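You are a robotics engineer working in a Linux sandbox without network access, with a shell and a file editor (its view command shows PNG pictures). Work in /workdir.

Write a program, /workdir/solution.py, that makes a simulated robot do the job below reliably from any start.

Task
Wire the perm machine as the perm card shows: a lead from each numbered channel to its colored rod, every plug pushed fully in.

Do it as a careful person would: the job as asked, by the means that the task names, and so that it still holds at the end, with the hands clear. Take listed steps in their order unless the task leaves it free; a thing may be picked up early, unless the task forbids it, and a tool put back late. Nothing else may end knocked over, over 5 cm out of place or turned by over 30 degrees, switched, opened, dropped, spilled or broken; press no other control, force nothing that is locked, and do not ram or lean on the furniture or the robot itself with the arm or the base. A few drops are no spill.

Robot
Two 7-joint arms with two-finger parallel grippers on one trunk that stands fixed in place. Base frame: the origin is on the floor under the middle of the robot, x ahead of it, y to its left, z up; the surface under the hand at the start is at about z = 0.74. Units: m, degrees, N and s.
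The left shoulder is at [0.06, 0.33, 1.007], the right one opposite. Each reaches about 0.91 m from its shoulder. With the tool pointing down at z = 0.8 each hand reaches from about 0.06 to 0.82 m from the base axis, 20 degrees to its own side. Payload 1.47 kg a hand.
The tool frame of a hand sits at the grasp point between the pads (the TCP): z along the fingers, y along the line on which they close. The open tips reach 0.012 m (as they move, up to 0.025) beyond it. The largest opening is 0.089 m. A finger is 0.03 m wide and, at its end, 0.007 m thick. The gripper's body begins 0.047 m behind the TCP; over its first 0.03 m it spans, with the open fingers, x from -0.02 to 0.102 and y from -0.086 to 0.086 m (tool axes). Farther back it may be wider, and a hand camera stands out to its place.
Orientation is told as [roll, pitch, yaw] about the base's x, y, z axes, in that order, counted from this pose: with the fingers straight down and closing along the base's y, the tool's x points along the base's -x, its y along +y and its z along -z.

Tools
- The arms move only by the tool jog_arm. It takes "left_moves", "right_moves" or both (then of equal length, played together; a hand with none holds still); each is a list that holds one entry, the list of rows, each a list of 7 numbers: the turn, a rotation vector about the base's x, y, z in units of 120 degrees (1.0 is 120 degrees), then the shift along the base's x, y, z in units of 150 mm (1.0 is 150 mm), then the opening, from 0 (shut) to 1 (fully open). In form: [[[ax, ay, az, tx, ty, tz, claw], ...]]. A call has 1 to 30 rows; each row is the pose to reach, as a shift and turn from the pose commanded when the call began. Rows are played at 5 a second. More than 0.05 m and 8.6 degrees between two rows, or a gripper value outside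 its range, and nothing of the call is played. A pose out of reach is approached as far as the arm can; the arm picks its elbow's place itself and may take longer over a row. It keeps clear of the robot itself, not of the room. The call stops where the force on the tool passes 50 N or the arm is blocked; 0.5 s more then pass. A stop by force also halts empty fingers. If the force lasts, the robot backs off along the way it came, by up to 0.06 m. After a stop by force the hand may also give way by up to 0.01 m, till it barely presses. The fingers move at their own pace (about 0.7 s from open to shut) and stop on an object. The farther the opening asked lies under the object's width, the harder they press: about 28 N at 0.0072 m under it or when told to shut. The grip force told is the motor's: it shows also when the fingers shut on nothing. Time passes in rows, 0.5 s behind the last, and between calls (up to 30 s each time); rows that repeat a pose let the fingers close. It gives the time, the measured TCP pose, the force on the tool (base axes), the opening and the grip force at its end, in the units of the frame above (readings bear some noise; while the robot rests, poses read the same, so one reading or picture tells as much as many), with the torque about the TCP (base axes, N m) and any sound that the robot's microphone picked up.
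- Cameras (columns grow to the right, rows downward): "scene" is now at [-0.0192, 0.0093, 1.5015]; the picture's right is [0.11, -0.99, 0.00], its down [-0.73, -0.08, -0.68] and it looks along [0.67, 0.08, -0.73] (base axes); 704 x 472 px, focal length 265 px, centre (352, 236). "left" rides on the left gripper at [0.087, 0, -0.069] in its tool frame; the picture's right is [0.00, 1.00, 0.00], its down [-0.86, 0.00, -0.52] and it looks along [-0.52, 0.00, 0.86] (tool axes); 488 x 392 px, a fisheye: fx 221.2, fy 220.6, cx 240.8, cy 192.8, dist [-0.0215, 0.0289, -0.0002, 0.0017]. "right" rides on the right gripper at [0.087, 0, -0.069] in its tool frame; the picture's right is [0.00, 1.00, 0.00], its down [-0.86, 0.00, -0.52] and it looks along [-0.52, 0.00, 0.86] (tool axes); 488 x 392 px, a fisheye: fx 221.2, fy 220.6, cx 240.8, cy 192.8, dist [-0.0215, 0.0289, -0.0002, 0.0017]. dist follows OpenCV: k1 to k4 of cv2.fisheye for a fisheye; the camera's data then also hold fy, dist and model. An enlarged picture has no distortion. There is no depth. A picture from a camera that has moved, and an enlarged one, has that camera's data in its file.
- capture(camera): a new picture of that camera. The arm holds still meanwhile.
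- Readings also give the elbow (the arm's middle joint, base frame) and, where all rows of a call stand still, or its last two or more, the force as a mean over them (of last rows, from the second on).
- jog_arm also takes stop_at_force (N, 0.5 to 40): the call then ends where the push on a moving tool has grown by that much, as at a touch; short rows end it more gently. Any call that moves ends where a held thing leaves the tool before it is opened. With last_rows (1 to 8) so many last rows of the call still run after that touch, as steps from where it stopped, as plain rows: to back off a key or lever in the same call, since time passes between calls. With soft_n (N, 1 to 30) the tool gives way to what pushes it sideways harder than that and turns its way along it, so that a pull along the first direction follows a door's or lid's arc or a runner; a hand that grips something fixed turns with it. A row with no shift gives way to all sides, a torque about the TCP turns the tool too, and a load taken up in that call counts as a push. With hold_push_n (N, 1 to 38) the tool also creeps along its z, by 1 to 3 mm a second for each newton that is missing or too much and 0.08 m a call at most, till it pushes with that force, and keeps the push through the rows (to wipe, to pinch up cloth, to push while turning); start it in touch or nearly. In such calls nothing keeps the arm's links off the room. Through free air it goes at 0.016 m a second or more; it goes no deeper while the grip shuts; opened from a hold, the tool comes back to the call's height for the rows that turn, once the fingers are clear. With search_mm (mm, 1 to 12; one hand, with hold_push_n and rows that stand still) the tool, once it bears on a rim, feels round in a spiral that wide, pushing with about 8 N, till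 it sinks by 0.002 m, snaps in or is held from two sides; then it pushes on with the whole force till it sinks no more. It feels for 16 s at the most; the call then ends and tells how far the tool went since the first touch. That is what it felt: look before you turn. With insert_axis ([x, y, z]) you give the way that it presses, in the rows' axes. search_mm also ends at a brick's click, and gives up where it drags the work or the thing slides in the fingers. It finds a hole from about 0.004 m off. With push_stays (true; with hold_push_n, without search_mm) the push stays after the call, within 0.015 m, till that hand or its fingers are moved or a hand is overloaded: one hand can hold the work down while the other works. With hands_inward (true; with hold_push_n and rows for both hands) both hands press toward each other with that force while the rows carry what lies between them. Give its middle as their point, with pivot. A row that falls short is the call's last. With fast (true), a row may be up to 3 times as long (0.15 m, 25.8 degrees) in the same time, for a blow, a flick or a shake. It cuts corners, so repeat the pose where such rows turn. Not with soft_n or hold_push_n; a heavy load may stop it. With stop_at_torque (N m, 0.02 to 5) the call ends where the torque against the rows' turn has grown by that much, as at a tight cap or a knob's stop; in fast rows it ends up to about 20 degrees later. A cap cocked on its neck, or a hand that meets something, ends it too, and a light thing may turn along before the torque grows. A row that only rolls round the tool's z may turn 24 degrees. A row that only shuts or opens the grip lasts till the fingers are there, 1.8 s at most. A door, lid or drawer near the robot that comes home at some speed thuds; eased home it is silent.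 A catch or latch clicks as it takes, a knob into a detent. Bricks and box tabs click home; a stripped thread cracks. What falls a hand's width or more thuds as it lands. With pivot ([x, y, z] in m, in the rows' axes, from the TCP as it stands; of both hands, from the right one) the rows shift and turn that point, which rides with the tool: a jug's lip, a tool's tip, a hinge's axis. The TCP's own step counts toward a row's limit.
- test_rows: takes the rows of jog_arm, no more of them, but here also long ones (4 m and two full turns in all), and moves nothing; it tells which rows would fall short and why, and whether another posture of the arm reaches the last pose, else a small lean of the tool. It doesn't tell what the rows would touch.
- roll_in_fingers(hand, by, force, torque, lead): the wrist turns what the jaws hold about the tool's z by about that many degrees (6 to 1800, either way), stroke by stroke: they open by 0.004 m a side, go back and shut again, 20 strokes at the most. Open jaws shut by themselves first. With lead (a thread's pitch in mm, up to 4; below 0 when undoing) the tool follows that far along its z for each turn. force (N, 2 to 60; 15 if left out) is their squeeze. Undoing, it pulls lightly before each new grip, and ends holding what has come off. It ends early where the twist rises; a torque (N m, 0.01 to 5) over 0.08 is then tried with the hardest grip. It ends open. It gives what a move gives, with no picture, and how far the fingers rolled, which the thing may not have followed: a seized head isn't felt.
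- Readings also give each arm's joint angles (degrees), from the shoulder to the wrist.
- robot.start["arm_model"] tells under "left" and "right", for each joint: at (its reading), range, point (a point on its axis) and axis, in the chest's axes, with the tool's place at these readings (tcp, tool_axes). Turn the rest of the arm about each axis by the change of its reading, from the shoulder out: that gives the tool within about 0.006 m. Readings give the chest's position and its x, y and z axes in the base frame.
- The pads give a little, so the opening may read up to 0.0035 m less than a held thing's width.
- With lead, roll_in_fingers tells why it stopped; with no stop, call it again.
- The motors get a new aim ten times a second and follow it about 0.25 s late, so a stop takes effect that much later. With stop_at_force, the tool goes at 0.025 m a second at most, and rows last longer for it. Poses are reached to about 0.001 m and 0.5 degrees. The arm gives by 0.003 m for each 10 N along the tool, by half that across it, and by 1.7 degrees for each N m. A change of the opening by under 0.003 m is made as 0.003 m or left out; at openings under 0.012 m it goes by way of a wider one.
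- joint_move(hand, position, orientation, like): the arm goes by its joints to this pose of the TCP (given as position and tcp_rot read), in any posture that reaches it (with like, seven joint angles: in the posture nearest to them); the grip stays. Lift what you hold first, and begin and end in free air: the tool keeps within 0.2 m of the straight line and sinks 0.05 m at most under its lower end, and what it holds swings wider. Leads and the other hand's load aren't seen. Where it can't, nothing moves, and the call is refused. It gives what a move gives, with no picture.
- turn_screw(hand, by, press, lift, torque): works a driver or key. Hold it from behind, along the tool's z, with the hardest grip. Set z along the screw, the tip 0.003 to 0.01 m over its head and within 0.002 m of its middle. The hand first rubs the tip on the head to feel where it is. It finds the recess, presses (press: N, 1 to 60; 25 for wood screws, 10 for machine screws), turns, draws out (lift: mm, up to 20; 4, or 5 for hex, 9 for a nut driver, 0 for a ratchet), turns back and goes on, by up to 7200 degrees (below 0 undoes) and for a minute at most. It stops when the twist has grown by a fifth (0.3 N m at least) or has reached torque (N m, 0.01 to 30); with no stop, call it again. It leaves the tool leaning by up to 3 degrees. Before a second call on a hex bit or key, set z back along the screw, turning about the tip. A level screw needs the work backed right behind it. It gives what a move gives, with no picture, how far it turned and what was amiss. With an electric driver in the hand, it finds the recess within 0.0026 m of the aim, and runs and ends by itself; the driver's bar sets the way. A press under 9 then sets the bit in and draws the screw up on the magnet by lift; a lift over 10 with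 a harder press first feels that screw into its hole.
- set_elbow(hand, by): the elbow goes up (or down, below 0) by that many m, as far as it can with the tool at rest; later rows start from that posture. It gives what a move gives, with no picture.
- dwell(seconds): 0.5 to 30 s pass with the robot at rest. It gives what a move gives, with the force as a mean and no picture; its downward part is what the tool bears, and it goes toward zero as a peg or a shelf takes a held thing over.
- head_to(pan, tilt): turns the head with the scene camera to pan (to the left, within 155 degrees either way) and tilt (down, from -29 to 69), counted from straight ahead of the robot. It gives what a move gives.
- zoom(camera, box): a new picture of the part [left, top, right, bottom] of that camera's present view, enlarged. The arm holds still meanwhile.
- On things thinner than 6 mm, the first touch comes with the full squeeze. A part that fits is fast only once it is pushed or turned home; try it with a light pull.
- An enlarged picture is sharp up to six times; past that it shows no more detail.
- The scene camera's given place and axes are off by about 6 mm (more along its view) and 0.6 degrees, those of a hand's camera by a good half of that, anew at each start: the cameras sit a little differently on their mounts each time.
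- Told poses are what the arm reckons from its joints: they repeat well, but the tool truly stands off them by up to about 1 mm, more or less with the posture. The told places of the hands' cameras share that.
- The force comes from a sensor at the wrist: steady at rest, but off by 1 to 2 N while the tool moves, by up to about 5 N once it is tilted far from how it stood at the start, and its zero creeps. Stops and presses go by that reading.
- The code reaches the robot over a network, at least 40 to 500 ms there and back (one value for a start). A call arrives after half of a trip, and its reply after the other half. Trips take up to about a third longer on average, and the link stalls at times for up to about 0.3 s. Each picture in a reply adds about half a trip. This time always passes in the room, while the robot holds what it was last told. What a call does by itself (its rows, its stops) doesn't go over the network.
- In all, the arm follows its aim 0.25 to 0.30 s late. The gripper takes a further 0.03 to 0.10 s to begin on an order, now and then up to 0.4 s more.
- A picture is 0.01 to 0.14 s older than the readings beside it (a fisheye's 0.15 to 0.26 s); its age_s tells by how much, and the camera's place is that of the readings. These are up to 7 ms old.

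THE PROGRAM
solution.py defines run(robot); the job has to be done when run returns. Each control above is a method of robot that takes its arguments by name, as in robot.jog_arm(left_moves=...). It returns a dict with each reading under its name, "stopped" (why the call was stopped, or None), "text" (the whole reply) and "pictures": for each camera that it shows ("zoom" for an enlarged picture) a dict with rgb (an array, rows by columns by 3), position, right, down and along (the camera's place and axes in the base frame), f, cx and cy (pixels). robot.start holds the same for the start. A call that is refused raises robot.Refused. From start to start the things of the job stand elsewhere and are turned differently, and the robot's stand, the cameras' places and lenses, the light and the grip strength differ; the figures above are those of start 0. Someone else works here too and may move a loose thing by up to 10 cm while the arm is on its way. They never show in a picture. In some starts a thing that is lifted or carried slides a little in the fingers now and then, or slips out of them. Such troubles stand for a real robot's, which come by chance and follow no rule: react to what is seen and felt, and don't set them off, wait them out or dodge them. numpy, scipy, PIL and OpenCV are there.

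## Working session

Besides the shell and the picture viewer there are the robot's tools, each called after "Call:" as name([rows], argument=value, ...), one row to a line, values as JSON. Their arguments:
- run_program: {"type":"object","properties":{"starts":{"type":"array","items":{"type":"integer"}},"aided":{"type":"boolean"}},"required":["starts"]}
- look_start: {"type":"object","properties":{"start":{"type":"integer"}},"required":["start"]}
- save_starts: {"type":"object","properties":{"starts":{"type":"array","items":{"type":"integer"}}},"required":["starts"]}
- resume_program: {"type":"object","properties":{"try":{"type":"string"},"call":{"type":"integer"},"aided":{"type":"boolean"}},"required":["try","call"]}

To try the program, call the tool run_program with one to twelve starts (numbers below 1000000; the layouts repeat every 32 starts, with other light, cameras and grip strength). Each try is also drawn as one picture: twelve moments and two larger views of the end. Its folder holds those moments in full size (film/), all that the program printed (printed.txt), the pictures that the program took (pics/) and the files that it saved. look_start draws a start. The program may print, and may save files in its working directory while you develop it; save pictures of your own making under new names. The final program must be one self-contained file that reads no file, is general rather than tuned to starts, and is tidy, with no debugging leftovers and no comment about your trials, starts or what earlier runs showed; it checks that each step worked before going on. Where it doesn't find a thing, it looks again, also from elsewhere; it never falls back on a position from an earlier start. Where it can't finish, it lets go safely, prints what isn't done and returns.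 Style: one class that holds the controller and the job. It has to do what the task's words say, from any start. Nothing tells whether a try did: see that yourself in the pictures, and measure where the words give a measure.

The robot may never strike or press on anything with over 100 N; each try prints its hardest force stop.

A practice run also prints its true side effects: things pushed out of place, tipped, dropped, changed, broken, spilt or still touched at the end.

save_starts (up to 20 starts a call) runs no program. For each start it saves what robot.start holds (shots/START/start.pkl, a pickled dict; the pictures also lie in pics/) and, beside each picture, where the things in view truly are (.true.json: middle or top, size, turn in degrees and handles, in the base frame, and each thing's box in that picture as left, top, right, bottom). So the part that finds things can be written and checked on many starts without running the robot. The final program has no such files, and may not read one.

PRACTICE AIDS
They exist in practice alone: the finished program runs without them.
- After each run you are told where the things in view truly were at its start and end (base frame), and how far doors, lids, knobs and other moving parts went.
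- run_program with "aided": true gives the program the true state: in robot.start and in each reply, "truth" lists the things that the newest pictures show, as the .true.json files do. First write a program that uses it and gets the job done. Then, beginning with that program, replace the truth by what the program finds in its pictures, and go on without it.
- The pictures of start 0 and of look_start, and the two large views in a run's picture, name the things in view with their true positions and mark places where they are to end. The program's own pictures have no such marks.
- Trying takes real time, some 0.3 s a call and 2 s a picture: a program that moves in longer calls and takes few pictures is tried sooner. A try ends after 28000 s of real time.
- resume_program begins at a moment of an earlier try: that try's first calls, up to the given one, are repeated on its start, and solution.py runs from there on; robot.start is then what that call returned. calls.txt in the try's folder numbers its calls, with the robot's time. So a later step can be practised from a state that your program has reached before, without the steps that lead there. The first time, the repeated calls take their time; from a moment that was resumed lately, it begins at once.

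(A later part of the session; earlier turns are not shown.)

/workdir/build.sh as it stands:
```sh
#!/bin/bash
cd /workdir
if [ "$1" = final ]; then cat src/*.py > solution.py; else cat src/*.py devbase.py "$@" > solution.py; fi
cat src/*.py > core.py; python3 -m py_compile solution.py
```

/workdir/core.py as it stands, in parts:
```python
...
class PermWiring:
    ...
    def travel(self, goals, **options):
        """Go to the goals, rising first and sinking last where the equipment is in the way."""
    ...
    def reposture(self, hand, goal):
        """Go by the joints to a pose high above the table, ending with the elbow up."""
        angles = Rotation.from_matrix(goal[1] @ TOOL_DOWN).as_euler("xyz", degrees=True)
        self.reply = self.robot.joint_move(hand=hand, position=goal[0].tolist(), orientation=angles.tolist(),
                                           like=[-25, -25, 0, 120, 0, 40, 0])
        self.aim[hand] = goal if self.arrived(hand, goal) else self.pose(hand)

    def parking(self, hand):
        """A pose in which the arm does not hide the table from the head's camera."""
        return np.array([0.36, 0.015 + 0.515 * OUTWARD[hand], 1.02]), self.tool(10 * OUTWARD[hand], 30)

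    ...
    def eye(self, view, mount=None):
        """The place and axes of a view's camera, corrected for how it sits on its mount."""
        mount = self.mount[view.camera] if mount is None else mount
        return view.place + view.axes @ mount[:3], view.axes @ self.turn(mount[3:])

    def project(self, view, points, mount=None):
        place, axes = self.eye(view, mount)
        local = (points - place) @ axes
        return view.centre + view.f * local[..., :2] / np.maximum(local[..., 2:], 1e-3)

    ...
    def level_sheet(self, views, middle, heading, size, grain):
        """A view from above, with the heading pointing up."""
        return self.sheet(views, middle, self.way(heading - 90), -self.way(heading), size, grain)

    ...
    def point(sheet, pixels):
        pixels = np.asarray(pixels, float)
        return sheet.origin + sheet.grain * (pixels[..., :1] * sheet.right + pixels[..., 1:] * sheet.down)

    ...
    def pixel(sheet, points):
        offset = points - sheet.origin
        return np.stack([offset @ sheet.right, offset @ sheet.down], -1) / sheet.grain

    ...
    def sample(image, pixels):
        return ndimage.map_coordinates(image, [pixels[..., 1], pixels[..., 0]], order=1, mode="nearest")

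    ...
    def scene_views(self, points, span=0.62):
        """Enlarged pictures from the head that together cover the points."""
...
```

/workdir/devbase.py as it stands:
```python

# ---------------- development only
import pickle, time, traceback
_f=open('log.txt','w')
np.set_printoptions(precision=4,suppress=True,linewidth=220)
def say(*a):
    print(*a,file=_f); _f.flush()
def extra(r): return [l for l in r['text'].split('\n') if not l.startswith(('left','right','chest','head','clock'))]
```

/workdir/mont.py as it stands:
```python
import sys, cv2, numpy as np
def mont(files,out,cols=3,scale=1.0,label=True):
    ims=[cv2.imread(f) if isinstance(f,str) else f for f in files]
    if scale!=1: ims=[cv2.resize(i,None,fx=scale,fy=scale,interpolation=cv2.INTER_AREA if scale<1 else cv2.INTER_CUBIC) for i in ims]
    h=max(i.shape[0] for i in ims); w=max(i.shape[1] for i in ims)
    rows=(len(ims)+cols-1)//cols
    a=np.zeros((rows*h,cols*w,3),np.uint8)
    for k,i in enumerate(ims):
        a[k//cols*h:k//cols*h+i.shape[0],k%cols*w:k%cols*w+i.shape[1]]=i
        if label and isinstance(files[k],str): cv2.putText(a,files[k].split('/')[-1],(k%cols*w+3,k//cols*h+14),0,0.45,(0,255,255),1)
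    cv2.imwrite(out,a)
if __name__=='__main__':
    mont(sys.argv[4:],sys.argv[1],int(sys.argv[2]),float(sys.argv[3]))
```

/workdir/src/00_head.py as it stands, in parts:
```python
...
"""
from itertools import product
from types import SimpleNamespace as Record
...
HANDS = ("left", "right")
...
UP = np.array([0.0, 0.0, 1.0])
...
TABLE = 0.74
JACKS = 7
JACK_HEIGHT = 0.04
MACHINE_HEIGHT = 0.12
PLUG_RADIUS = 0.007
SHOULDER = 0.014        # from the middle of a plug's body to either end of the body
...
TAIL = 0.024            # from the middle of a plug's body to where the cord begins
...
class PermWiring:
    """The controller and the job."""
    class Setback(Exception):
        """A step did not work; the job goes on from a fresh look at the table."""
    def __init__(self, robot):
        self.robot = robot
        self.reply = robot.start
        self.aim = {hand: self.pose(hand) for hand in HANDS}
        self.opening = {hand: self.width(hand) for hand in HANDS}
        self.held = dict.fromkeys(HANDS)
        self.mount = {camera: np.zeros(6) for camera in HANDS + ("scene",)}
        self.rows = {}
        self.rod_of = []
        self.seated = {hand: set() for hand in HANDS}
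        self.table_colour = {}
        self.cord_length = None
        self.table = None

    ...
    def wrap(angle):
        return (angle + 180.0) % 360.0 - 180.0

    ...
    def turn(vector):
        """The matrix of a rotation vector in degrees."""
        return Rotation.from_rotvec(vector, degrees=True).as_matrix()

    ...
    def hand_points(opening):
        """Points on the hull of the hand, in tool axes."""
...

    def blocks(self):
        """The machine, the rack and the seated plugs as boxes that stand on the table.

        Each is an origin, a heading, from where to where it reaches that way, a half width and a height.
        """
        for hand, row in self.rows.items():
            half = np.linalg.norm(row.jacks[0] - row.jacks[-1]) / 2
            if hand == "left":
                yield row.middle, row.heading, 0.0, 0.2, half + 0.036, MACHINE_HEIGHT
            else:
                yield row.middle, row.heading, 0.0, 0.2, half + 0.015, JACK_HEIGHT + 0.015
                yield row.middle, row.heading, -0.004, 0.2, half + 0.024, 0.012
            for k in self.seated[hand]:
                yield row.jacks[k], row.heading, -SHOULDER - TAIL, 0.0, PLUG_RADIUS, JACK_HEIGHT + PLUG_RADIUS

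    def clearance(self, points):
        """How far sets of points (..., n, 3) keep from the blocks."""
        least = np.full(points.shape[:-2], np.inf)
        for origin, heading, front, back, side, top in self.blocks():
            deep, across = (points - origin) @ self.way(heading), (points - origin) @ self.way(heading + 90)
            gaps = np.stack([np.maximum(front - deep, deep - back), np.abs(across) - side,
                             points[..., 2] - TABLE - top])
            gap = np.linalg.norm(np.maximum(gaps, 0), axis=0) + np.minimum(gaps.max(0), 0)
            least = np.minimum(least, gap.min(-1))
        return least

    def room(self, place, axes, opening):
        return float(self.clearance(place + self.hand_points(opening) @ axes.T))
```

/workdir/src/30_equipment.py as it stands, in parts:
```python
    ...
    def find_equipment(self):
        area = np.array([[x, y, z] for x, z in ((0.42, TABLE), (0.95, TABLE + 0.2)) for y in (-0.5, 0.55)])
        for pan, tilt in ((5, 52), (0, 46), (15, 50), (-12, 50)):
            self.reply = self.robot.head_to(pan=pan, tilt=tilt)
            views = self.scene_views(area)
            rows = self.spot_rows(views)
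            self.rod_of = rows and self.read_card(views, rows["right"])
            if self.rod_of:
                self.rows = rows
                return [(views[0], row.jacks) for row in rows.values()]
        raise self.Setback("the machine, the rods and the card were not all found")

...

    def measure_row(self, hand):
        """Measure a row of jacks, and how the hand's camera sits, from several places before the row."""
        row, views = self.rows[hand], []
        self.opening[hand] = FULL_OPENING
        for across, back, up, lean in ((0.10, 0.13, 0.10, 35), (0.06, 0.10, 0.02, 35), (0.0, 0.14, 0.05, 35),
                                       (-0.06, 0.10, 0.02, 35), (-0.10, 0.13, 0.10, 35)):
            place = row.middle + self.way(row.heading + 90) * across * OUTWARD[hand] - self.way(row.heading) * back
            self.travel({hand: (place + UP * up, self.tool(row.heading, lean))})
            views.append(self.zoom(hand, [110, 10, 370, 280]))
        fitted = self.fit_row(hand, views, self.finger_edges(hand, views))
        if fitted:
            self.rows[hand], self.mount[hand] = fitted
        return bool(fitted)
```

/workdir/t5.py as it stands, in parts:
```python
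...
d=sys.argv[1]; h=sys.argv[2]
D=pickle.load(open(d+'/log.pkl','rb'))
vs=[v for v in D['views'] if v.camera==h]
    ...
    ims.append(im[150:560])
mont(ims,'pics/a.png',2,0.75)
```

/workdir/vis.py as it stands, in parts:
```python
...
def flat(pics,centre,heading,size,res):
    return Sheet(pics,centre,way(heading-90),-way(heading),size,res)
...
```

```bash
cd /workdir && python3 - <<'E'
s=open('src/00_head.py').read()
i=s.index('    def blocks(')
s=s[:i]+'''    def blocks(self):
        """The machine, the rack and the seated plugs as boxes: origin, axes, low corner, high corner."""
        for hand, row in self.rows.items():
            axes = self.turn(UP * row.heading)
            half = np.linalg.norm(row.jacks[0] - row.jacks[-1]) / 2
            if hand == "left":
                parts = [(0.0, 0.2, half + 0.036, MACHINE_HEIGHT - JACK_HEIGHT)]
            else:
                parts = [(0.0, 0.15, half + 0.015, 0.015), (-0.004, 0.15, half + 0.024, 0.012 - JACK_HEIGHT)]
            for front, back, side, top in parts:
                yield row.middle, axes, (front, -side, -JACK_HEIGHT), (back, side, top)
            for k in self.seated[hand]:
                yield row.jacks[k], axes, (-SHOULDER - TAIL, -PLUG_RADIUS, -PLUG_RADIUS), (0, PLUG_RADIUS, PLUG_RADIUS)

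    def clearance(self, points):
        """How far sets of points (..., n, 3) keep from the blocks."""
        least = np.full(points.shape[:-2], np.inf)
        for origin, axes, low, high in self.blocks():
            local = (points - origin) @ axes
            gaps = np.maximum(low - local, local - high)
            gap = np.linalg.norm(np.maximum(gaps, 0), axis=-1) + np.minimum(gaps.max(-1), 0)
            least = np.minimum(least, gap.min(-1))
        return least

    def room(self, place, axes, opening):
        return float(self.clearance(place + self.hand_points(opening) @ axes.T))
'''
open('src/00_head.py','w').write(s)
E
cat > src/40_table.py <<'E'

    # ------------------------------------------------------------------ leads on the table

    def table_sheet(self, views, middle, size, grain):
        """The table from above, marked where it is bare, dark like a plug or light like a cord."""
        sheet = self.level_sheet(views, np.append(middle[:2], TABLE + PLUG_RADIUS), 0, size, grain)
        hidden = np.uint8(~sheet.seen)
        for origin, axes, low, high in self.blocks():
            corners = origin + np.array(list(product(*zip(np.subtract(low, 0.003), np.add(high, 0.003))))) @ axes.T
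            scale = (sheet.eye[2] - sheet.origin[2]) / np.maximum(sheet.eye[2] - corners[:, 2:], 0.02)
            shadow = self.pixel(sheet, sheet.eye + (corners - sheet.eye) * scale)
            cv2.fillConvexPoly(hidden, cv2.convexHull(np.int32(shadow)), 1)
        sheet.seen = hidden == 0
        rgb = cv2.GaussianBlur(sheet.rgb, (0, 0), 0.6) + 2
        colour = np.median(rgb[sheet.seen], 0) if sheet.seen.any() else np.ones(3)
        ratio = np.log(rgb / colour)
        level = ratio.mean(2)
        bare = (np.abs(ratio - level[..., None]).max(2) < 0.1) & (np.abs(level) < 0.6) & sheet.seen
        sheet.bare = ndimage.binary_erosion(bare, iterations=int(0.002 / grain))

        def smooth(image):
            small = cv2.resize(np.float32(image), None, fx=grain / 0.004, fy=grain / 0.004, interpolation=cv2.INTER_AREA)
            return cv2.resize(cv2.GaussianBlur(small, (0, 0), 5), image.shape[::-1])

        ratio -= (smooth(sheet.bare * level) / (smooth(sheet.bare) + 1e-3))[..., None]
        sheet.top = smooth(sheet.bare) > 0.12
        sheet.dark = np.float32(np.clip((0.68 - np.exp(ratio[..., colour.argmax()])) / 0.2, 0, 1) * sheet.seen)
        sheet.light = np.float32(np.clip(ratio[..., colour.argmin()], -0.3, None) * sheet.seen)
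        return sheet

    def outline(self, sheet, place, heading, grow=0.0):
        """The silhouette of a plug as convex polygons, in pixels from its middle."""
        ray, angles = place - sheet.eye, np.arange(16)[:, None] * np.pi / 8
        circle = self.way(heading + 90) * np.cos(angles) + UP * np.sin(angles)
        for part in (((SHOULDER + grow, PLUG_RADIUS), (-SHOULDER - grow, PLUG_RADIUS)),
                     ((-SHOULDER, 0.004), (-TAIL - grow, 0.0028))):
            points = np.vstack([self.way(heading) * along + (radius + grow) * circle for along, radius in part])
            points -= points[:, 2:] * ray / ray[2]
            yield cv2.convexHull(np.float32(self.pixel(sheet, sheet.origin + points)))[:, 0]

    def pattern(self, sheet, place, heading):
        """A filter that gives 1 on a dark plug with nothing dark round it."""
        half, stamps = int(0.034 / sheet.grain), []
        for grow in (0.0, 0.003):
            fine = np.zeros((8 * half + 4,) * 2, np.uint8)
            for polygon in self.outline(sheet, place, heading, grow):
                cv2.fillConvexPoly(fine, np.int32(((polygon + half + 0.5) * 4 - 0.5) * 16), 255, cv2.LINE_8, 4)
            stamps.append(np.float32(cv2.resize(fine, (2 * half + 1,) * 2, interpolation=cv2.INTER_AREA)))
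        inside, rim = stamps[0], stamps[1] - stamps[0]
        return inside / inside.sum() - 0.6 * rim / rim.sum()

    def fit_plug(self, sheet, dark, place, headings, reach):
        """The plug that fits best near a place."""
        half, centre = int(0.034 / sheet.grain) + int(reach / sheet.grain), np.round(self.pixel(sheet, place))
        patch = cv2.getRectSubPix(dark, (2 * half + 1,) * 2, tuple(centre))
        scores = np.array([cv2.matchTemplate(patch, self.pattern(sheet, place, h), cv2.TM_CCORR) for h in headings])
        excess = np.clip(scores - scores.max() + 0.02, 0, None)
        labels, _ = ndimage.label(excess)
        peak = np.array(ndimage.center_of_mass(excess * (labels == labels.flat[scores.argmax()])))
        return Record(place=self.point(sheet, centre + peak[:0:-1] - (scores.shape[1] - 1) / 2), score=scores.max(),
                      heading=self.wrap(float(np.interp(peak[0], np.arange(len(headings)), headings))))

    def find_plugs(self, sheet):
        """The loose plugs on a sheet: dark, of the right shape, and with a cord at the thin end."""
        middle, headings = self.point(sheet, np.array(sheet.dark.shape[::-1]) / 2), np.arange(0, 360, 10)
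        dark, plugs = sheet.dark.copy(), []
        score = np.zeros_like(dark)
        for heading in headings:
            score = np.maximum(score, cv2.filter2D(dark, -1, self.pattern(sheet, middle, heading)) * sheet.top)
        peaks = np.argwhere((score == ndimage.maximum_filter(score, int(0.009 / sheet.grain))) & (score > 0.42))
        for peak in peaks[np.argsort(-score[tuple(peaks.T)])][:40]:
            plug = self.fit_plug(sheet, dark, self.point(sheet, peak[::-1]), headings, 0.008)
            if plug.score < 0.45:
                continue
            plug = self.fit_plug(sheet, dark, plug.place, plug.heading + np.arange(-10, 11, 2), 0.003)
            behind = (plug.place - np.linspace(0.027, 0.036, 4)[:, None, None] * self.way(plug.heading)
                      + np.linspace(-0.004, 0.004, 9)[:, None] * self.way(plug.heading + 90))
            if plug.score > 0.55 and self.sample(sheet.light, self.pixel(sheet, behind)).max(1).mean() > 0.3:
                plugs.append(plug)
                for polygon in self.outline(sheet, plug.place, plug.heading):
                    cv2.fillConvexPoly(dark, np.int32(np.round(polygon + self.pixel(sheet, plug.place))), 0.2)
        return plugs

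    @staticmethod
    def cord_prices(sheet, count=24):
        """For each direction and pixel, how unlike a cord that runs that way the sheet is."""
        half = int(0.009 / sheet.grain)
        y, x = np.mgrid[-half:half + 1, -half:half + 1] * sheet.grain
        ridges = []
        for angle in np.arange(count) * np.pi / count:
            along, across = x * np.cos(angle) + y * np.sin(angle), y * np.cos(angle) - x * np.sin(angle)
            core, flank = (np.exp(-(along / 0.004) ** 2 / 2 - (across / width) ** 2 / 2) for width in (0.001, 0.003))
            ridges.append(cv2.filter2D(sheet.light, -1, np.float32(core / core.sum() - 0.7 * flank / flank.sum())))
        usual = np.percentile(np.max(ridges, 0)[(sheet.light > 0.45) & sheet.top], 75)
        return 3 * np.clip(1 - np.array(ridges) / np.float32(usual), 0, 1) ** 2

    def trace_cords(self, sheet, plugs, stride=0.004):
        """Follow smooth light lines from each plug: {(plug, plug reached): [(cost, length), ...]}."""
        prices = self.cord_prices(sheet)
        count, lines, columns = prices.shape
        tails = self.pixel(sheet, np.array([plug.place - self.way(plug.heading) * TAIL for plug in plugs]))
        pins = self.pixel(sheet, sheet.origin + sheet.grain * np.array([self.way(plug.heading) for plug in plugs]))
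        sides = pins[:, ::-1] * [-1, 1]
        bends, found = np.radians([-24, -14, -7, -3, 0, 3, 7, 14, 24]), {}
        for first in range(len(plugs)):
            ends = tails[first] + np.outer(np.arange(-3, 4) * 0.001 / sheet.grain, sides[first])
            angles, costs = np.full(7, np.arctan2(-pins[first, 1], -pins[first, 0])), np.zeros(7)
            for length in np.arange(stride, 0.75, stride):
                angles = (angles[:, None] + bends).ravel()
                ways = np.column_stack([np.cos(angles), np.sin(angles)])
                ends = np.repeat(ends, len(bends), 0) + ways * stride / sheet.grain
                j, i = np.clip(np.round(ends), 0, [columns - 1, lines - 1]).astype(int).T
                way = np.round(angles * count / np.pi).astype(int)
                costs = (costs[:, None] + (bends / np.radians(14)) ** 2).ravel() + prices[way % count, i, j]
                order = np.argsort(costs)
                order = order[costs[order] < costs.min() + 25]
                states = ((i * columns + j) * 2 * count + way % (2 * count))[order]
                keep = order[np.sort(np.unique(states, return_index=True)[1])[:1500]]
                ends, angles, costs = ends[keep], angles[keep], costs[keep]
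                gaps = (tails - ends[:, None]) * sheet.grain
                ahead, aside = (gaps * pins).sum(2), (gaps * sides).sum(2)
                arrived = (np.abs(ahead - 0.003) < 0.0025) & (np.abs(aside) < 0.004) & (ways[keep] @ pins.T > 0.75)
                total = np.where(arrived, costs[:, None] + (aside / 0.002) ** 2, np.inf)
                for second in np.flatnonzero(arrived.any(0)):
                    best = total[:, second].argmin()
                    found.setdefault((first, second), []).append((total[best, second], length + ahead[best, second]))
        return found

    def pair_plugs(self, sheet, plugs):
        """Group the plugs into leads, which are all equally long."""
        traces = self.trace_cords(sheet, plugs)
        if self.cord_length is None and traces:
            self.cord_length = np.median([length for _, length in sorted(map(min, traces.values()))[:2 * JACKS]])
        doubt = np.full((len(plugs),) * 2, 300.0)
        for pair, ways in traces.items():
            doubt[pair] = min(300, *(cost + 15 * np.log1p(((length - self.cord_length) / 0.005) ** 2)
                                     for cost, length in ways))
        doubt = 0.7 * np.minimum(doubt, doubt.T) + 0.3 * np.maximum(doubt, doubt.T)
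        places = np.array([plug.place for plug in plugs])
        apart = np.linalg.norm(places[:, None] - places, axis=2)
        doubt += 1000 * (apart > (self.cord_length or 1.0) + 2 * TAIL + 0.02) + 20 * (apart < 0.3)
        for one, other in self.strangers:
            near = np.outer(*(np.linalg.norm(places - place, axis=1) < 0.03 for place in (one, other)))
            doubt += 500 * (near | near.T)

        @cache
        def best(rest):
            if len(rest) < 2:
                return 200 * len(rest), ()
            options = [(200 + best(rest[1:])[0], best(rest[1:])[1])]
            for k in range(1, len(rest)):
                cost, pairs = best(rest[1:k] + rest[k + 1:])
                options.append((cost + doubt[rest[0], rest[k]], pairs + ((rest[0], rest[k]),)))
            return min(options)

        return [Record(plugs=dict(zip(HANDS, sorted((plugs[a], plugs[b]), key=lambda plug: -plug.place[1]))),
                       doubt=doubt[a, b]) for a, b in best(tuple(range(len(plugs))))[1]]

    def survey(self):
        """With the arms out of the way, find the loose plugs and the leads that they form."""
        self.travel({hand: self.parking(hand) for hand in HANDS})
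        middle = (self.rows["left"].middle + self.rows["right"].middle) / 2 - self.way(self.rows["left"].heading) * 0.17
        area = np.array([[middle[0] + x, middle[1] + y, TABLE] for x in (-0.22, 0.22) for y in (-0.55, 0.55)])
        self.table = self.table_sheet(self.scene_views(area), middle, (1.3, 0.56), 0.001)
        self.table.plugs = sorted(self.find_plugs(self.table), key=lambda plug: -plug.score)[:2 * JACKS + 2]
        return self.pair_plugs(self.table, self.table.plugs) if len(self.table.plugs) > 1 else []
E
python3 - <<'E'
s=open('/workdir/src/00_head.py').read()
s=s.replace("from itertools import product","from functools import cache\nfrom itertools import product")
s=s.replace("        self.table_colour = {}\n","        self.strangers = []\n")
open('/workdir/src/00_head.py','w').write(s)
s=open('/workdir/src/30_equipment.py').read()
s+='''
    def learn_equipment(self):
        """Find the equipment from the head, measure it with the hands, and correct the head's camera by it."""
        for hand in HANDS:
            self.reposture(hand, self.parking(hand))
        view = self.find_equipment()
        pixels = self.project(view, np.vstack([self.rows[hand].jacks for hand in HANDS]))
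        for hand in HANDS:
            measured = self.measure_row(hand, 0.0) or self.measure_row(hand, 0.02)
            self.travel({hand: self.parking(hand)})
            if not measured:
                raise self.Setback("a row of jacks could not be measured")
        jacks = np.vstack([self.rows[hand].jacks for hand in HANDS])

        def errors(mount):
            misses = (self.project(view, jacks, mount) - pixels) / view.f / 0.001
            return np.concatenate([misses.ravel(), mount[:3] / 0.005, mount[3:] / 0.4])

        self.mount["scene"] = least_squares(errors, np.zeros(6), x_scale=[0.001] * 3 + [0.1] * 3).x
'''
s=s.replace("return [(views[0], row.jacks) for row in rows.values()]","return views[0]")
s=s.replace("def measure_row(self, hand):","def measure_row(self, hand, higher):").replace("place + UP * up,","place + UP * (up + higher),")
open('/workdir/src/30_equipment.py','w').write(s)
E
cat > ex.py <<'E'
def run(robot):
    J=PermWiring(robot); D={'views':[]}
    z=J.zoom
    def zoom(c,b):
        v=z(c,b); v.reply={k:x for k,x in J.reply.items() if k!='pictures'}; D['views'].append(v); return v
    J.zoom=zoom
    try:
        J.learn_equipment(); say(J.rod_of)
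        for h in HANDS: say(h,J.rows[h].jacks[[0,-1]].ravel(),J.mount[h],J.reply[h+'_joint angles'])
        say(J.mount['scene']); n=len(D['views']); t=time.process_time()
        L=J.survey(); D['survey']=D['views'][n:]
        say(len(J.table.plugs),J.cord_length,[round(l.doubt) for l in L],time.process_time()-t,len(D['survey']))
    except Exception: say(traceback.format_exc())
    D['rows']=J.rows; D['mount']=J.mount
    pickle.dump(D,open('log.pkl','wb'))
E
./build.sh ex.py
```

```text
(no output)
```

Call:
run_program(starts=[0,1,3,4,5,6,8,9])

```text
start 0: the program ran to its end; ended at 45 s after 39 calls; force stops 0; side effects: none; picture: runs/016_start0/film.png
truly, at the start (base frame, m): perm lead middle [0.515, 0.022, 0.744]; perm lead plug middle [0.491, 0.314, 0.747], turned -9.0 degrees; perm lead plug middle [0.583, -0.268, 0.747], turned 158.0 degrees; perm lead middle [0.464, 0.204, 0.742]; perm lead plug middle [0.445, 0.514, 0.747], turned 164.0 degrees; perm lead plug middle [0.486, -0.106, 0.747], turned 22.0 degrees; perm lead middle [0.524, 0.065, 0.742]; perm lead plug middle [0.509, 0.373, 0.747], turned 168.0 degrees; perm lead plug middle [0.539, -0.242, 0.747], turned 30.0 degrees; perm lead middle [0.51, 0.163, 0.744]; perm lead plug middle [0.483, 0.472, 0.747], turned 165.0 degrees; perm lead plug middle [0.541, -0.145, 0.747], turned 174.0 degrees; perm lead middle [0.689, 0.227, 0.743]; perm lead plug middle [0.683, 0.538, 0.747], turned 25.0 degrees; perm lead plug middle [0.677, -0.08, 0.747], turned -113.0 degrees; perm lead middle [0.592, 0.206, 0.742]
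truly, at the end (base frame, m): perm lead middle [0.515, 0.022, 0.744]; perm lead plug middle [0.491, 0.314, 0.747], turned -9.0 degrees; perm lead plug middle [0.583, -0.268, 0.747], turned 158.0 degrees; perm lead middle [0.464, 0.204, 0.742]; perm lead plug middle [0.445, 0.514, 0.747], turned 164.0 degrees; perm lead plug middle [0.486, -0.106, 0.747], turned 22.0 degrees; perm lead middle [0.524, 0.065, 0.742]; perm lead plug middle [0.509, 0.373, 0.747], turned 168.0 degrees; perm lead plug middle [0.539, -0.242, 0.747], turned 30.0 degrees; perm lead middle [0.51, 0.163, 0.744]; perm lead plug middle [0.483, 0.472, 0.747], turned 165.0 degrees; perm lead plug middle [0.541, -0.145, 0.747], turned 174.0 degrees; perm lead middle [0.689, 0.227, 0.743]; perm lead plug middle [0.683, 0.538, 0.747], turned 25.0 degrees; perm lead plug middle [0.677, -0.08, 0.747], turned -113.0 degrees; perm lead middle [0.592, 0.206, 0.742]

start 1: the program ran to its end; ended at 54 s after 39 calls; force stops 0; side effects: none; picture: runs/016_start1/film.png
truly, at the start (base frame, m): perm lead middle [0.333, 0.107, 0.742]; perm lead plug middle [0.354, 0.411, 0.747], turned 149.0 degrees; perm lead plug middle [0.315, -0.199, 0.747], turned 9.0 degrees; perm lead middle [0.355, 0.198, 0.743]; perm lead plug middle [0.393, 0.505, 0.747], turned 155.0 degrees; perm lead plug middle [0.308, -0.107, 0.747], turned 10.0 degrees; perm lead middle [0.415, 0.08, 0.742]; perm lead plug middle [0.426, 0.391, 0.747], turned 160.0 degrees; perm lead plug middle [0.406, -0.23, 0.747], turned 17.0 degrees; perm lead middle [0.559, 0.207, 0.742]; perm lead plug middle [0.55, 0.517, 0.747], turned 162.0 degrees; perm lead plug middle [0.582, -0.103, 0.747], turned 168.0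 degrees; perm lead middle [0.459, 0.085, 0.743]; perm lead plug middle [0.478, 0.393, 0.747], turned -101.0 degrees; perm lead plug middle [0.46, -0.225, 0.747], turned 160.0 degrees; perm lead middle [0.483, 0.179, 0.743]
truly, at the end (base frame, m): perm lead middle [0.333, 0.107, 0.742]; perm lead plug middle [0.354, 0.411, 0.747], turned 149.0 degrees; perm lead plug middle [0.315, -0.199, 0.747], turned 9.0 degrees; perm lead middle [0.355, 0.198, 0.743]; perm lead plug middle [0.393, 0.505, 0.747], turned 155.0 degrees; perm lead plug middle [0.308, -0.107, 0.747], turned 10.0 degrees; perm lead middle [0.415, 0.08, 0.742]; perm lead plug middle [0.426, 0.391, 0.747], turned 160.0 degrees; perm lead plug middle [0.406, -0.23, 0.747], turned 17.0 degrees; perm lead middle [0.559, 0.207, 0.742]; perm lead plug middle [0.55, 0.517, 0.747], turned 162.0 degrees; perm lead plug middle [0.582, -0.103, 0.747], turned 168.0 degrees; perm lead middle [0.459, 0.085, 0.743]; perm lead plug middle [0.478, 0.393, 0.747], turned -101.0 degrees; perm lead plug middle [0.46, -0.225, 0.747], turned 160.0 degrees; perm lead middle [0.483, 0.179, 0.743]

start 3: the program ran to its end; ended at 43 s after 39 calls; force stops 0; side effects: none; picture: runs/016_start3/film.png
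truly, at the start (base frame, m): perm lead middle [0.315, 0.047, 0.742]; perm lead plug middle [0.336, 0.357, 0.747], turned 24.0 degrees; perm lead plug middle [0.293, -0.263, 0.747], turned 15.0 degrees; perm lead middle [0.283, -0.042, 0.742]; perm lead plug middle [0.301, 0.269, 0.747], turned 157.0 degrees; perm lead plug middle [0.265, -0.352, 0.747], turned 15.0 degrees; perm lead middle [0.344, -0.105, 0.742]; perm lead plug middle [0.354, 0.205, 0.747], turned 160.0 degrees; perm lead plug middle [0.334, -0.416, 0.747], turned 17.0 degrees; perm lead middle [0.45, 0.02, 0.743]; perm lead plug middle [0.509, 0.324, 0.747], turned 11.0 degrees; perm lead plug middle [0.319, -0.248, 0.747], turned 138.0 degrees; perm lead middle [0.41, -0.115, 0.742]; perm lead plug middle [0.415, 0.196, 0.747], turned 54.0 degrees; perm lead plug middle [0.405, -0.425, 0.747], turned 158.0 degrees; perm lead middle [0.55, -0.162, 0.742]
truly, at the end (base frame, m): perm lead middle [0.315, 0.047, 0.742]; perm lead plug middle [0.336, 0.357, 0.747], turned 24.0 degrees; perm lead plug middle [0.293, -0.263, 0.747], turned 15.0 degrees; perm lead middle [0.283, -0.042, 0.742]; perm lead plug middle [0.301, 0.269, 0.747], turned 157.0 degrees; perm lead plug middle [0.265, -0.352, 0.747], turned 15.0 degrees; perm lead middle [0.344, -0.105, 0.742]; perm lead plug middle [0.354, 0.205, 0.747], turned 160.0 degrees; perm lead plug middle [0.334, -0.416, 0.747], turned 17.0 degrees; perm lead middle [0.45, 0.02, 0.743]; perm lead plug middle [0.509, 0.324, 0.747], turned 11.0 degrees; perm lead plug middle [0.319, -0.248, 0.747], turned 138.0 degrees; perm lead middle [0.41, -0.115, 0.742]; perm lead plug middle [0.415, 0.196, 0.747], turned 54.0 degrees; perm lead plug middle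 [0.405, -0.425, 0.747], turned 158.0 degrees; perm lead middle [0.55, -0.162, 0.742]

start 4: the program ran to its end; ended at 47 s after 39 calls; force stops 0; side effects: none; picture: runs/016_start4/film.png
truly, at the start (base frame, m): perm lead middle [0.39, 0.119, 0.742]; perm lead plug middle [0.406, 0.427, 0.747], turned 159.0 degrees; perm lead plug middle [0.356, -0.186, 0.747], turned 161.0 degrees; perm lead middle [0.44, 0.102, 0.742]; perm lead plug middle [0.44, 0.413, 0.747], turned 161.0 degrees; perm lead plug middle [0.44, -0.209, 0.747], turned 18.0 degrees; perm lead middle [0.352, 0.203, 0.743]; perm lead plug middle [0.38, 0.51, 0.747], turned 151.0 degrees; perm lead plug middle [0.391, -0.101, 0.747], turned -83.0 degrees; perm lead middle [0.618, 0.148, 0.742]; perm lead plug middle [0.598, 0.458, 0.747], turned 164.0 degrees; perm lead plug middle [0.638, -0.162, 0.747], turned 106.0 degrees; perm lead middle [0.639, 0.068, 0.742]; perm lead plug middle [0.624, 0.378, 0.747], turned 41.0 degrees; perm lead plug middle [0.653, -0.242, 0.747], turned 163.0 degrees; perm lead middle [0.533, 0.14, 0.742]
truly, at the end (base frame, m): perm lead middle [0.39, 0.119, 0.742]; perm lead plug middle [0.406, 0.427, 0.747], turned 159.0 degrees; perm lead plug middle [0.356, -0.186, 0.747], turned 161.0 degrees; perm lead middle [0.44, 0.102, 0.742]; perm lead plug middle [0.44, 0.413, 0.747], turned 161.0 degrees; perm lead plug middle [0.44, -0.209, 0.747], turned 18.0 degrees; perm lead middle [0.352, 0.203, 0.743]; perm lead plug middle [0.38, 0.51, 0.747], turned 151.0 degrees; perm lead plug middle [0.391, -0.101, 0.747], turned -83.0 degrees; perm lead middle [0.618, 0.148, 0.742]; perm lead plug middle [0.598, 0.458, 0.747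], turned 164.0 degrees; perm lead plug middle [0.638, -0.162, 0.747], turned 106.0 degrees; perm lead middle [0.639, 0.068, 0.742]; perm lead plug middle [0.624, 0.378, 0.747], turned 41.0 degrees; perm lead plug middle [0.653, -0.242, 0.747], turned 163.0 degrees; perm lead middle [0.533, 0.14, 0.742]

start 5: the program ran to its end; ended at 50 s after 39 calls; force stops 0; side effects: none; picture: runs/016_start5/film.png
truly, at the start (base frame, m): perm lead middle [0.306, 0.113, 0.742]; perm lead plug middle [0.293, 0.423, 0.747], turned 25.0 degrees; perm lead plug middle [0.32, -0.197, 0.747], turned 23.0 degrees; perm lead middle [0.355, 0.194, 0.743]; perm lead plug middle [0.355, 0.502, 0.747], turned 158.0 degrees; perm lead plug middle [0.454, -0.082, 0.748], turned 19.0 degrees; perm lead middle [0.397, 0.106, 0.742]; perm lead plug middle [0.416, 0.416, 0.747], turned 158.0 degrees; perm lead plug middle [0.379, -0.204, 0.747], turned 16.0 degrees; perm lead middle [0.432, 0.2, 0.742]; perm lead plug middle [0.426, 0.511, 0.747], turned 161.0 degrees; perm lead plug middle [0.439, -0.111, 0.747], turned 156.0 degrees; perm lead middle [0.566, 0.023, 0.746]; perm lead plug middle [0.578, 0.333, 0.747], turned -179.0 degrees; perm lead plug middle [0.56, -0.286, 0.747], turned 7.0 degrees; perm lead middle [0.515, 0.191, 0.742]
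truly, at the end (base frame, m): perm lead middle [0.306, 0.113, 0.742]; perm lead plug middle [0.293, 0.423, 0.747], turned 25.0 degrees; perm lead plug middle [0.32, -0.197, 0.747], turned 23.0 degrees; perm lead middle [0.355, 0.194, 0.743]; perm lead plug middle [0.355, 0.502, 0.747], turned 158.0 degrees; perm lead plug middle [0.454, -0.082, 0.748], turned 19.0 degrees; perm lead middle [0.397, 0.106, 0.742]; perm lead plug middle [0.416, 0.416, 0.747], turned 158.0 degrees; perm lead plug middle [0.379, -0.204, 0.747], turned 16.0 degrees; perm lead middle [0.432, 0.2, 0.742]; perm lead plug middle [0.426, 0.511, 0.747], turned 161.0 degrees; perm lead plug middle [0.439, -0.111, 0.747], turned 156.0 degrees; perm lead middle [0.566, 0.023, 0.746]; perm lead plug middle [0.578, 0.333, 0.747], turned -179.0 degrees; perm lead plug middle [0.56, -0.286, 0.747], turned 7.0 degrees; perm lead middle [0.515, 0.191, 0.742]

start 6: the program ran to its end; ended at 31 s after 31 calls; force stops 0; side effects: none; picture: runs/016_start6/film.png
truly, at the start (base frame, m): perm lead middle [0.496, -0.092, 0.744]; perm lead plug middle [0.538, 0.21, 0.747], turned 154.0 degrees; perm lead plug middle [0.484, -0.399, 0.747], turned 12.0 degrees; perm lead middle [0.459, 0.046, 0.742]; perm lead plug middle [0.436, 0.355, 0.747], turned 165.0 degrees; perm lead plug middle [0.462, -0.264, 0.747], turned 11.0 degrees; perm lead middle [0.544, -0.018, 0.742]; perm lead plug middle [0.504, 0.276, 0.747], turned 135.0 degrees; perm lead plug middle [0.527, -0.308, 0.747], turned -14.0 degrees; perm lead middle [0.647, 0.191, 0.743]; perm lead plug middle [0.583, 0.493, 0.747], turned 173.0 degrees; perm lead plug middle [0.668, -0.115, 0.747], turned 8.0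 degrees; perm lead middle [0.694, -0.073, 0.742]; perm lead plug middle [0.681, 0.236, 0.747], turned -116.0 degrees; perm lead plug middle [0.693, -0.383, 0.747], turned 164.0 degrees; perm lead middle [0.684, 0.103, 0.744]
truly, at the end (base frame, m): perm lead middle [0.496, -0.092, 0.744]; perm lead plug middle [0.538, 0.21, 0.747], turned 154.0 degrees; perm lead plug middle [0.484, -0.399, 0.747], turned 12.0 degrees; perm lead middle [0.459, 0.046, 0.742]; perm lead plug middle [0.436, 0.355, 0.747], turned 165.0 degrees; perm lead plug middle [0.462, -0.264, 0.747], turned 11.0 degrees; perm lead middle [0.544, -0.018, 0.742]; perm lead plug middle [0.504, 0.276, 0.747], turned 135.0 degrees; perm lead plug middle [0.527, -0.308, 0.747], turned -14.0 degrees; perm lead middle [0.647, 0.191, 0.743]; perm lead plug middle [0.583, 0.493, 0.747], turned 173.0 degrees; perm lead plug middle [0.668, -0.115, 0.747], turned 8.0 degrees; perm lead middle [0.694, -0.073, 0.742]; perm lead plug middle [0.681, 0.236, 0.747], turned -116.0 degrees; perm lead plug middle [0.693, -0.383, 0.747], turned 164.0 degrees; perm lead middle [0.684, 0.103, 0.744]

start 8: the program ran to its end; ended at 39 s after 39 calls; force stops 0; side effects: none; picture: runs/016_start8/film.png
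truly, at the start (base frame, m): perm lead middle [0.392, 0.026, 0.743]; perm lead plug middle [0.366, 0.33, 0.747], turned 163.0 degrees; perm lead plug middle [0.392, -0.274, 0.747], turned 0.0 degrees; perm lead middle [0.415, 0.084, 0.743]; perm lead plug middle [0.384, 0.393, 0.747], turned 23.0 degrees; perm lead plug middle [0.446, -0.224, 0.747], turned 24.0 degrees; perm lead middle [0.401, 0.086, 0.742]; perm lead plug middle [0.419, 0.394, 0.747], turned 161.0 degrees; perm lead plug middle [0.382, -0.222, 0.747], turned 21.0 degrees; perm lead middle [0.488, 0.078, 0.742]; perm lead plug middle [0.487, 0.389, 0.747], turned 161.0 degrees; perm lead plug middle [0.489, -0.233, 0.747], turned 94.0 degrees; perm lead middle [0.525, 0.01, 0.742]; perm lead plug middle [0.527, 0.32, 0.747], turned 44.0 degrees; perm lead plug middle [0.521, -0.301, 0.747], turned 160.0 degrees; perm lead middle [0.584, 0.131, 0.742]
truly, at the end (base frame, m): perm lead middle [0.392, 0.026, 0.743]; perm lead plug middle [0.366, 0.33, 0.747], turned 163.0 degrees; perm lead plug middle [0.392, -0.274, 0.747], turned 0.0 degrees; perm lead middle [0.415, 0.084, 0.743]; perm lead plug middle [0.384, 0.393, 0.747], turned 23.0 degrees; perm lead plug middle [0.446, -0.224, 0.747], turned 24.0 degrees; perm lead middle [0.401, 0.086, 0.742]; perm lead plug middle [0.419, 0.394, 0.747], turned 161.0 degrees; perm lead plug middle [0.382, -0.222, 0.747], turned 21.0 degrees; perm lead middle [0.488, 0.078, 0.742]; perm lead plug middle [0.487, 0.389, 0.747], turned 161.0 degrees; perm lead plug middle [0.489, -0.233, 0.747], turned 94.0 degrees; perm lead middle [0.525, 0.01, 0.742]; perm lead plug middle [0.527, 0.32, 0.747], turned 44.0 degrees; perm lead plug middle [0.521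, -0.301, 0.747], turned 160.0 degrees; perm lead middle [0.584, 0.131, 0.742]

start 9: the program ran to its end; ended at 40 s after 39 calls; force stops 0; side effects: none; picture: runs/016_start9/film.png
truly, at the start (base frame, m): perm lead middle [0.44, -0.058, 0.745]; perm lead plug middle [0.372, 0.245, 0.747], turned 7.0 degrees; perm lead plug middle [0.499, -0.363, 0.747], turned -171.0 degrees; perm lead middle [0.401, 0.087, 0.742]; perm lead plug middle [0.439, 0.394, 0.747], turned 164.0 degrees; perm lead plug middle [0.358, -0.22, 0.747], turned 10.0 degrees; perm lead middle [0.481, 0.027, 0.743]; perm lead plug middle [0.48, 0.338, 0.747], turned 162.0 degrees; perm lead plug middle [0.466, -0.283, 0.747], turned -105.0 degrees; perm lead middle [0.506, 0.153, 0.744]; perm lead plug middle [0.528, 0.463, 0.747], turned 162.0 degrees; perm lead plug middle [0.495, -0.156, 0.747], turned 16.0 degrees; perm lead middle [0.543, 0.006, 0.742]; perm lead plug middle [0.538, 0.316, 0.747], turned 22.0 degrees; perm lead plug middle [0.547, -0.304, 0.747], turned 161.0 degrees; perm lead middle [0.52, 0.171, 0.743]
truly, at the end (base frame, m): perm lead middle [0.44, -0.058, 0.745]; perm lead plug middle [0.372, 0.245, 0.747], turned 7.0 degrees; perm lead plug middle [0.499, -0.363, 0.747], turned -171.0 degrees; perm lead middle [0.401, 0.087, 0.742]; perm lead plug middle [0.439, 0.394, 0.747], turned 164.0 degrees; perm lead plug middle [0.358, -0.22, 0.747], turned 10.0 degrees; perm lead middle [0.481, 0.027, 0.743]; perm lead plug middle [0.48, 0.338, 0.747], turned 162.0 degrees; perm lead plug middle [0.466, -0.283, 0.747], turned -105.0 degrees; perm lead middle [0.506, 0.153, 0.744]; perm lead plug middle [0.528, 0.463, 0.747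], turned 162.0 degrees; perm lead plug middle [0.495, -0.156, 0.747], turned 16.0 degrees; perm lead middle [0.543, 0.006, 0.742]; perm lead plug middle [0.538, 0.316, 0.747], turned 22.0 degrees; perm lead plug middle [0.547, -0.304, 0.747], turned 161.0 degrees; perm lead middle [0.52, 0.171, 0.743]
```

```bash
cd /workdir; for d in runs/016_*; do echo == $d; tail -n 5 $d/log.txt | cut -c1-200; done
```

```text
== runs/016_start0
[2, 0, 4, 1, 6, 3, 5]
left [0.7095 0.4248 0.7772 0.7098 0.1848 0.7768] [-0.0001  0.0002  0.0008 -0.576  -0.0813 -0.1203] [44.9, -46.7, -51.4, 128.9, 135.1, -56.8, -159.3]
right [ 0.7094  0.0638  0.7754  0.7093 -0.1759  0.7756] [ 0.0013 -0.0017  0.0002 -1.1315 -0.1226  0.3484] [6.0, -59.6, -35.6, 156.3, -32.1, 49.6, 2.8]
[-0.0003 -0.0031  0.0044  0.3039 -0.0151  0.4489]
14 0.476859233325337 [91, 320, 8, 320, 320, 94, 320] 14.671904845 6
== runs/016_start1
[2, 0, 4, 1, 6, 3, 5]
left [0.6104 0.4248 0.7782 0.6103 0.1839 0.7787] [-0.002   0.0026  0.0022  0.1477  0.389   0.046 ] [63.7, -67.2, -50.4, 132.5, 115.4, -76.1, -141.0]
right [ 0.6117  0.0641  0.7784  0.6111 -0.1767  0.7784] [0.0013 0.003  0.001  0.4283 0.0545 0.2139] [-1.1, -56.2, -30.4, 157.0, -23.5, 46.6, -4.1]
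[ 0.0026 -0.0005  0.0016  0.0402  0.2913 -0.1414]
14 0.578345970355106 [7, 5, 12, 10, 8, 7, 6] 14.458072287999999 6
== runs/016_start3
[2, 0, 4, 1, 6, 3, 5]
left [ 0.5609  0.2249  0.7782  0.5602 -0.0153  0.7795] [-0.0014 -0.0002  0.005  -0.092  -0.2202 -0.1795] [-28.2, -44.7, -11.1, 155.3, 8.8, 42.2, -33.3]
right [ 0.56   -0.1344  0.7779  0.5606 -0.3748  0.7788] [ 0.0013 -0.0011  0.006   0.048  -0.1284 -0.2586] [41.9, -44.0, -45.8, 131.9, 138.2, -55.1, -156.3]
[-0.001  -0.002  -0.0129  0.2272 -0.0632  0.0243]
15 0.576122072302959 [7, 6, 4, 169, 8, 19, 7] 15.001204526 6
== runs/016_start4
[2, 0, 4, 1, 6, 3, 5]
left [0.6609 0.3757 0.7788 0.6611 0.1356 0.779 ] [ 0.0022 -0.0021  0.0052  0.4695  0.1015  0.0847] [45.9, -47.6, -51.4, 129.1, 133.8, -57.8, -157.9]
right [ 0.6598  0.0154  0.7784  0.6596 -0.2248  0.7778] [-0.0014 -0.0052  0.0022 -0.0344  0.1426  0.0117] [2.3, -57.8, -33.1, 156.8, -27.6, 47.7, -0.8]
[-0.0057 -0.0001  0.0024 -0.0491 -0.3879 -0.4205]
13 0.5770331046665046 [6, 7, 6, 8, 6, 7] 13.029902288999999 6
== runs/016_start5
[2, 0, 4, 1, 6, 3, 5]
left [0.6102 0.4247 0.7788 0.6105 0.1849 0.7786] [ 0.0009 -0.0013  0.0072  0.1194 -0.2933 -0.0006] [64.9, -68.6, -50.0, 132.9, 114.2, -77.7, -139.7]
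right [ 0.61    0.0642  0.7788  0.6099 -0.1755  0.7791] [-0.0033 -0.0005  0.0038 -0.0106  0.1347  0.1241] [-2.3, -55.7, -29.5, 157.2, -22.4, 46.1, -4.6]
[ 0.0009 -0.0022  0.0053  0.174   0.1576 -0.4558]
14 0.577462284935548 [10, 26, 29, 6, 8, 7, 7] 14.281763902000002 6
== runs/016_start6
    ~~~~~~~~~~~~~~~~~^^
  File "solution.py", line 510, in learn_equipment
    raise self.Setback("a row of jacks could not be measured")
<run_path>.PermWiring.Setback: a row of jacks could not be measured

== runs/016_start8
[2, 0, 4, 1, 6, 3, 5]
left [0.6612 0.3263 0.7747 0.6605 0.084  0.7773] [-0.0043  0.      0.0001 -0.0408  0.4403 -0.1725] [-9.5, -49.2, -27.8, 154.8, -13.0, 43.1, -16.5]
right [ 0.6601 -0.0353  0.7802  0.6595 -0.2741  0.7796] [-0.0035  0.0012 -0.0039  0.4258 -0.0397  0.3351] [6.8, -60.1, -36.0, 156.1, -33.2, 50.2, 3.8]
[ 0.0065  0.0035  0.0057 -0.4037  0.2268  0.4037]
14 0.57453126341258 [5, 6, 7, 7, 8, 6, 9] 14.603892663 6
== runs/016_start9
[2, 0, 4, 1, 6, 3, 5]
left [0.6605 0.3761 0.7785 0.6615 0.1352 0.7769] [-0.001  -0.0007  0.0016  0.1018 -0.3895  0.2388] [47.3, -48.8, -51.3, 129.4, 132.3, -59.0, -156.3]
right [ 0.6608  0.0155  0.7788  0.6609 -0.2252  0.7788] [0.0019 0.0004 0.0012 0.1922 0.4882 0.1981] [2.8, -58.1, -33.5, 156.7, -28.2, 48.0, -0.5]
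[-0.0017  0.     -0.002   0.0088 -0.3187 -0.2821]
14 0.4960875661221341 [73, 320, 93, 320, 6, 320, 320] 14.250638581 6
```

```bash
cd /workdir && cat > t6.py <<'E'
import sys,pickle,time
from core import *
from mont import mont
np.set_printoptions(precision=4,suppress=True,linewidth=220)
class Rb: pass
def load(d):
    D=pickle.load(open(d+'/log.pkl','rb'))
    rb=Rb(); rb.start=D['views'][-1].reply; J=PermWiring(rb); J.rows=D['rows']; J.mount=D['mount']
    J.travel=lambda *a,**k:None; J.scene_views=lambda *a:D['survey']
    return J,D
def draw(J,L):
    S=J.table; im=S.rgb[:,:,::-1].astype(np.uint8).copy(); im[~S.seen]//=2
    for p in S.plugs:
        for q in J.outline(S,p.place,p.heading): cv2.polylines(im,[np.int32(np.round(q+J.pixel(S,p.place)))],True,(0,255,0))
    for k,l in enumerate(L):
        for p in l.plugs.values(): cv2.putText(im,str(k),tuple(J.pixel(S,p.place+J.way(p.heading)*0.045).astype(int)+[-4,4]),0,0.45,(0,255,255))
    return im
if __name__=='__main__':
    ims=[]
    for d in sys.argv[1:]:
        J,D=load(d); t=time.time(); L=J.survey(); print(d,len(J.table.plugs),J.cord_length,[round(l.doubt) for l in L],round(time.time()-t,1),min(p.score for p in J.table.plugs))
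        ims.append(draw(J,L)[20:500,150:1150])
    mont(ims,'pics/a.png',2,0.9)
E
python3 t6.py runs/016_start{0,9,3,4}
```

```text
runs/016_start0 14 0.476859233325337 [91, 320, 8, 320, 320, 94, 320] 15.5 0.7668632
runs/016_start9 14 0.4960875661221341 [73, 320, 93, 320, 6, 320, 320] 15.1 0.7865249
runs/016_start3 15 0.576122072302959 [7, 6, 4, 169, 8, 19, 7] 14.0 0.59373266
runs/016_start4 13 0.5770331046665046 [6, 7, 6, 8, 6, 7] 11.2 0.7622494
```

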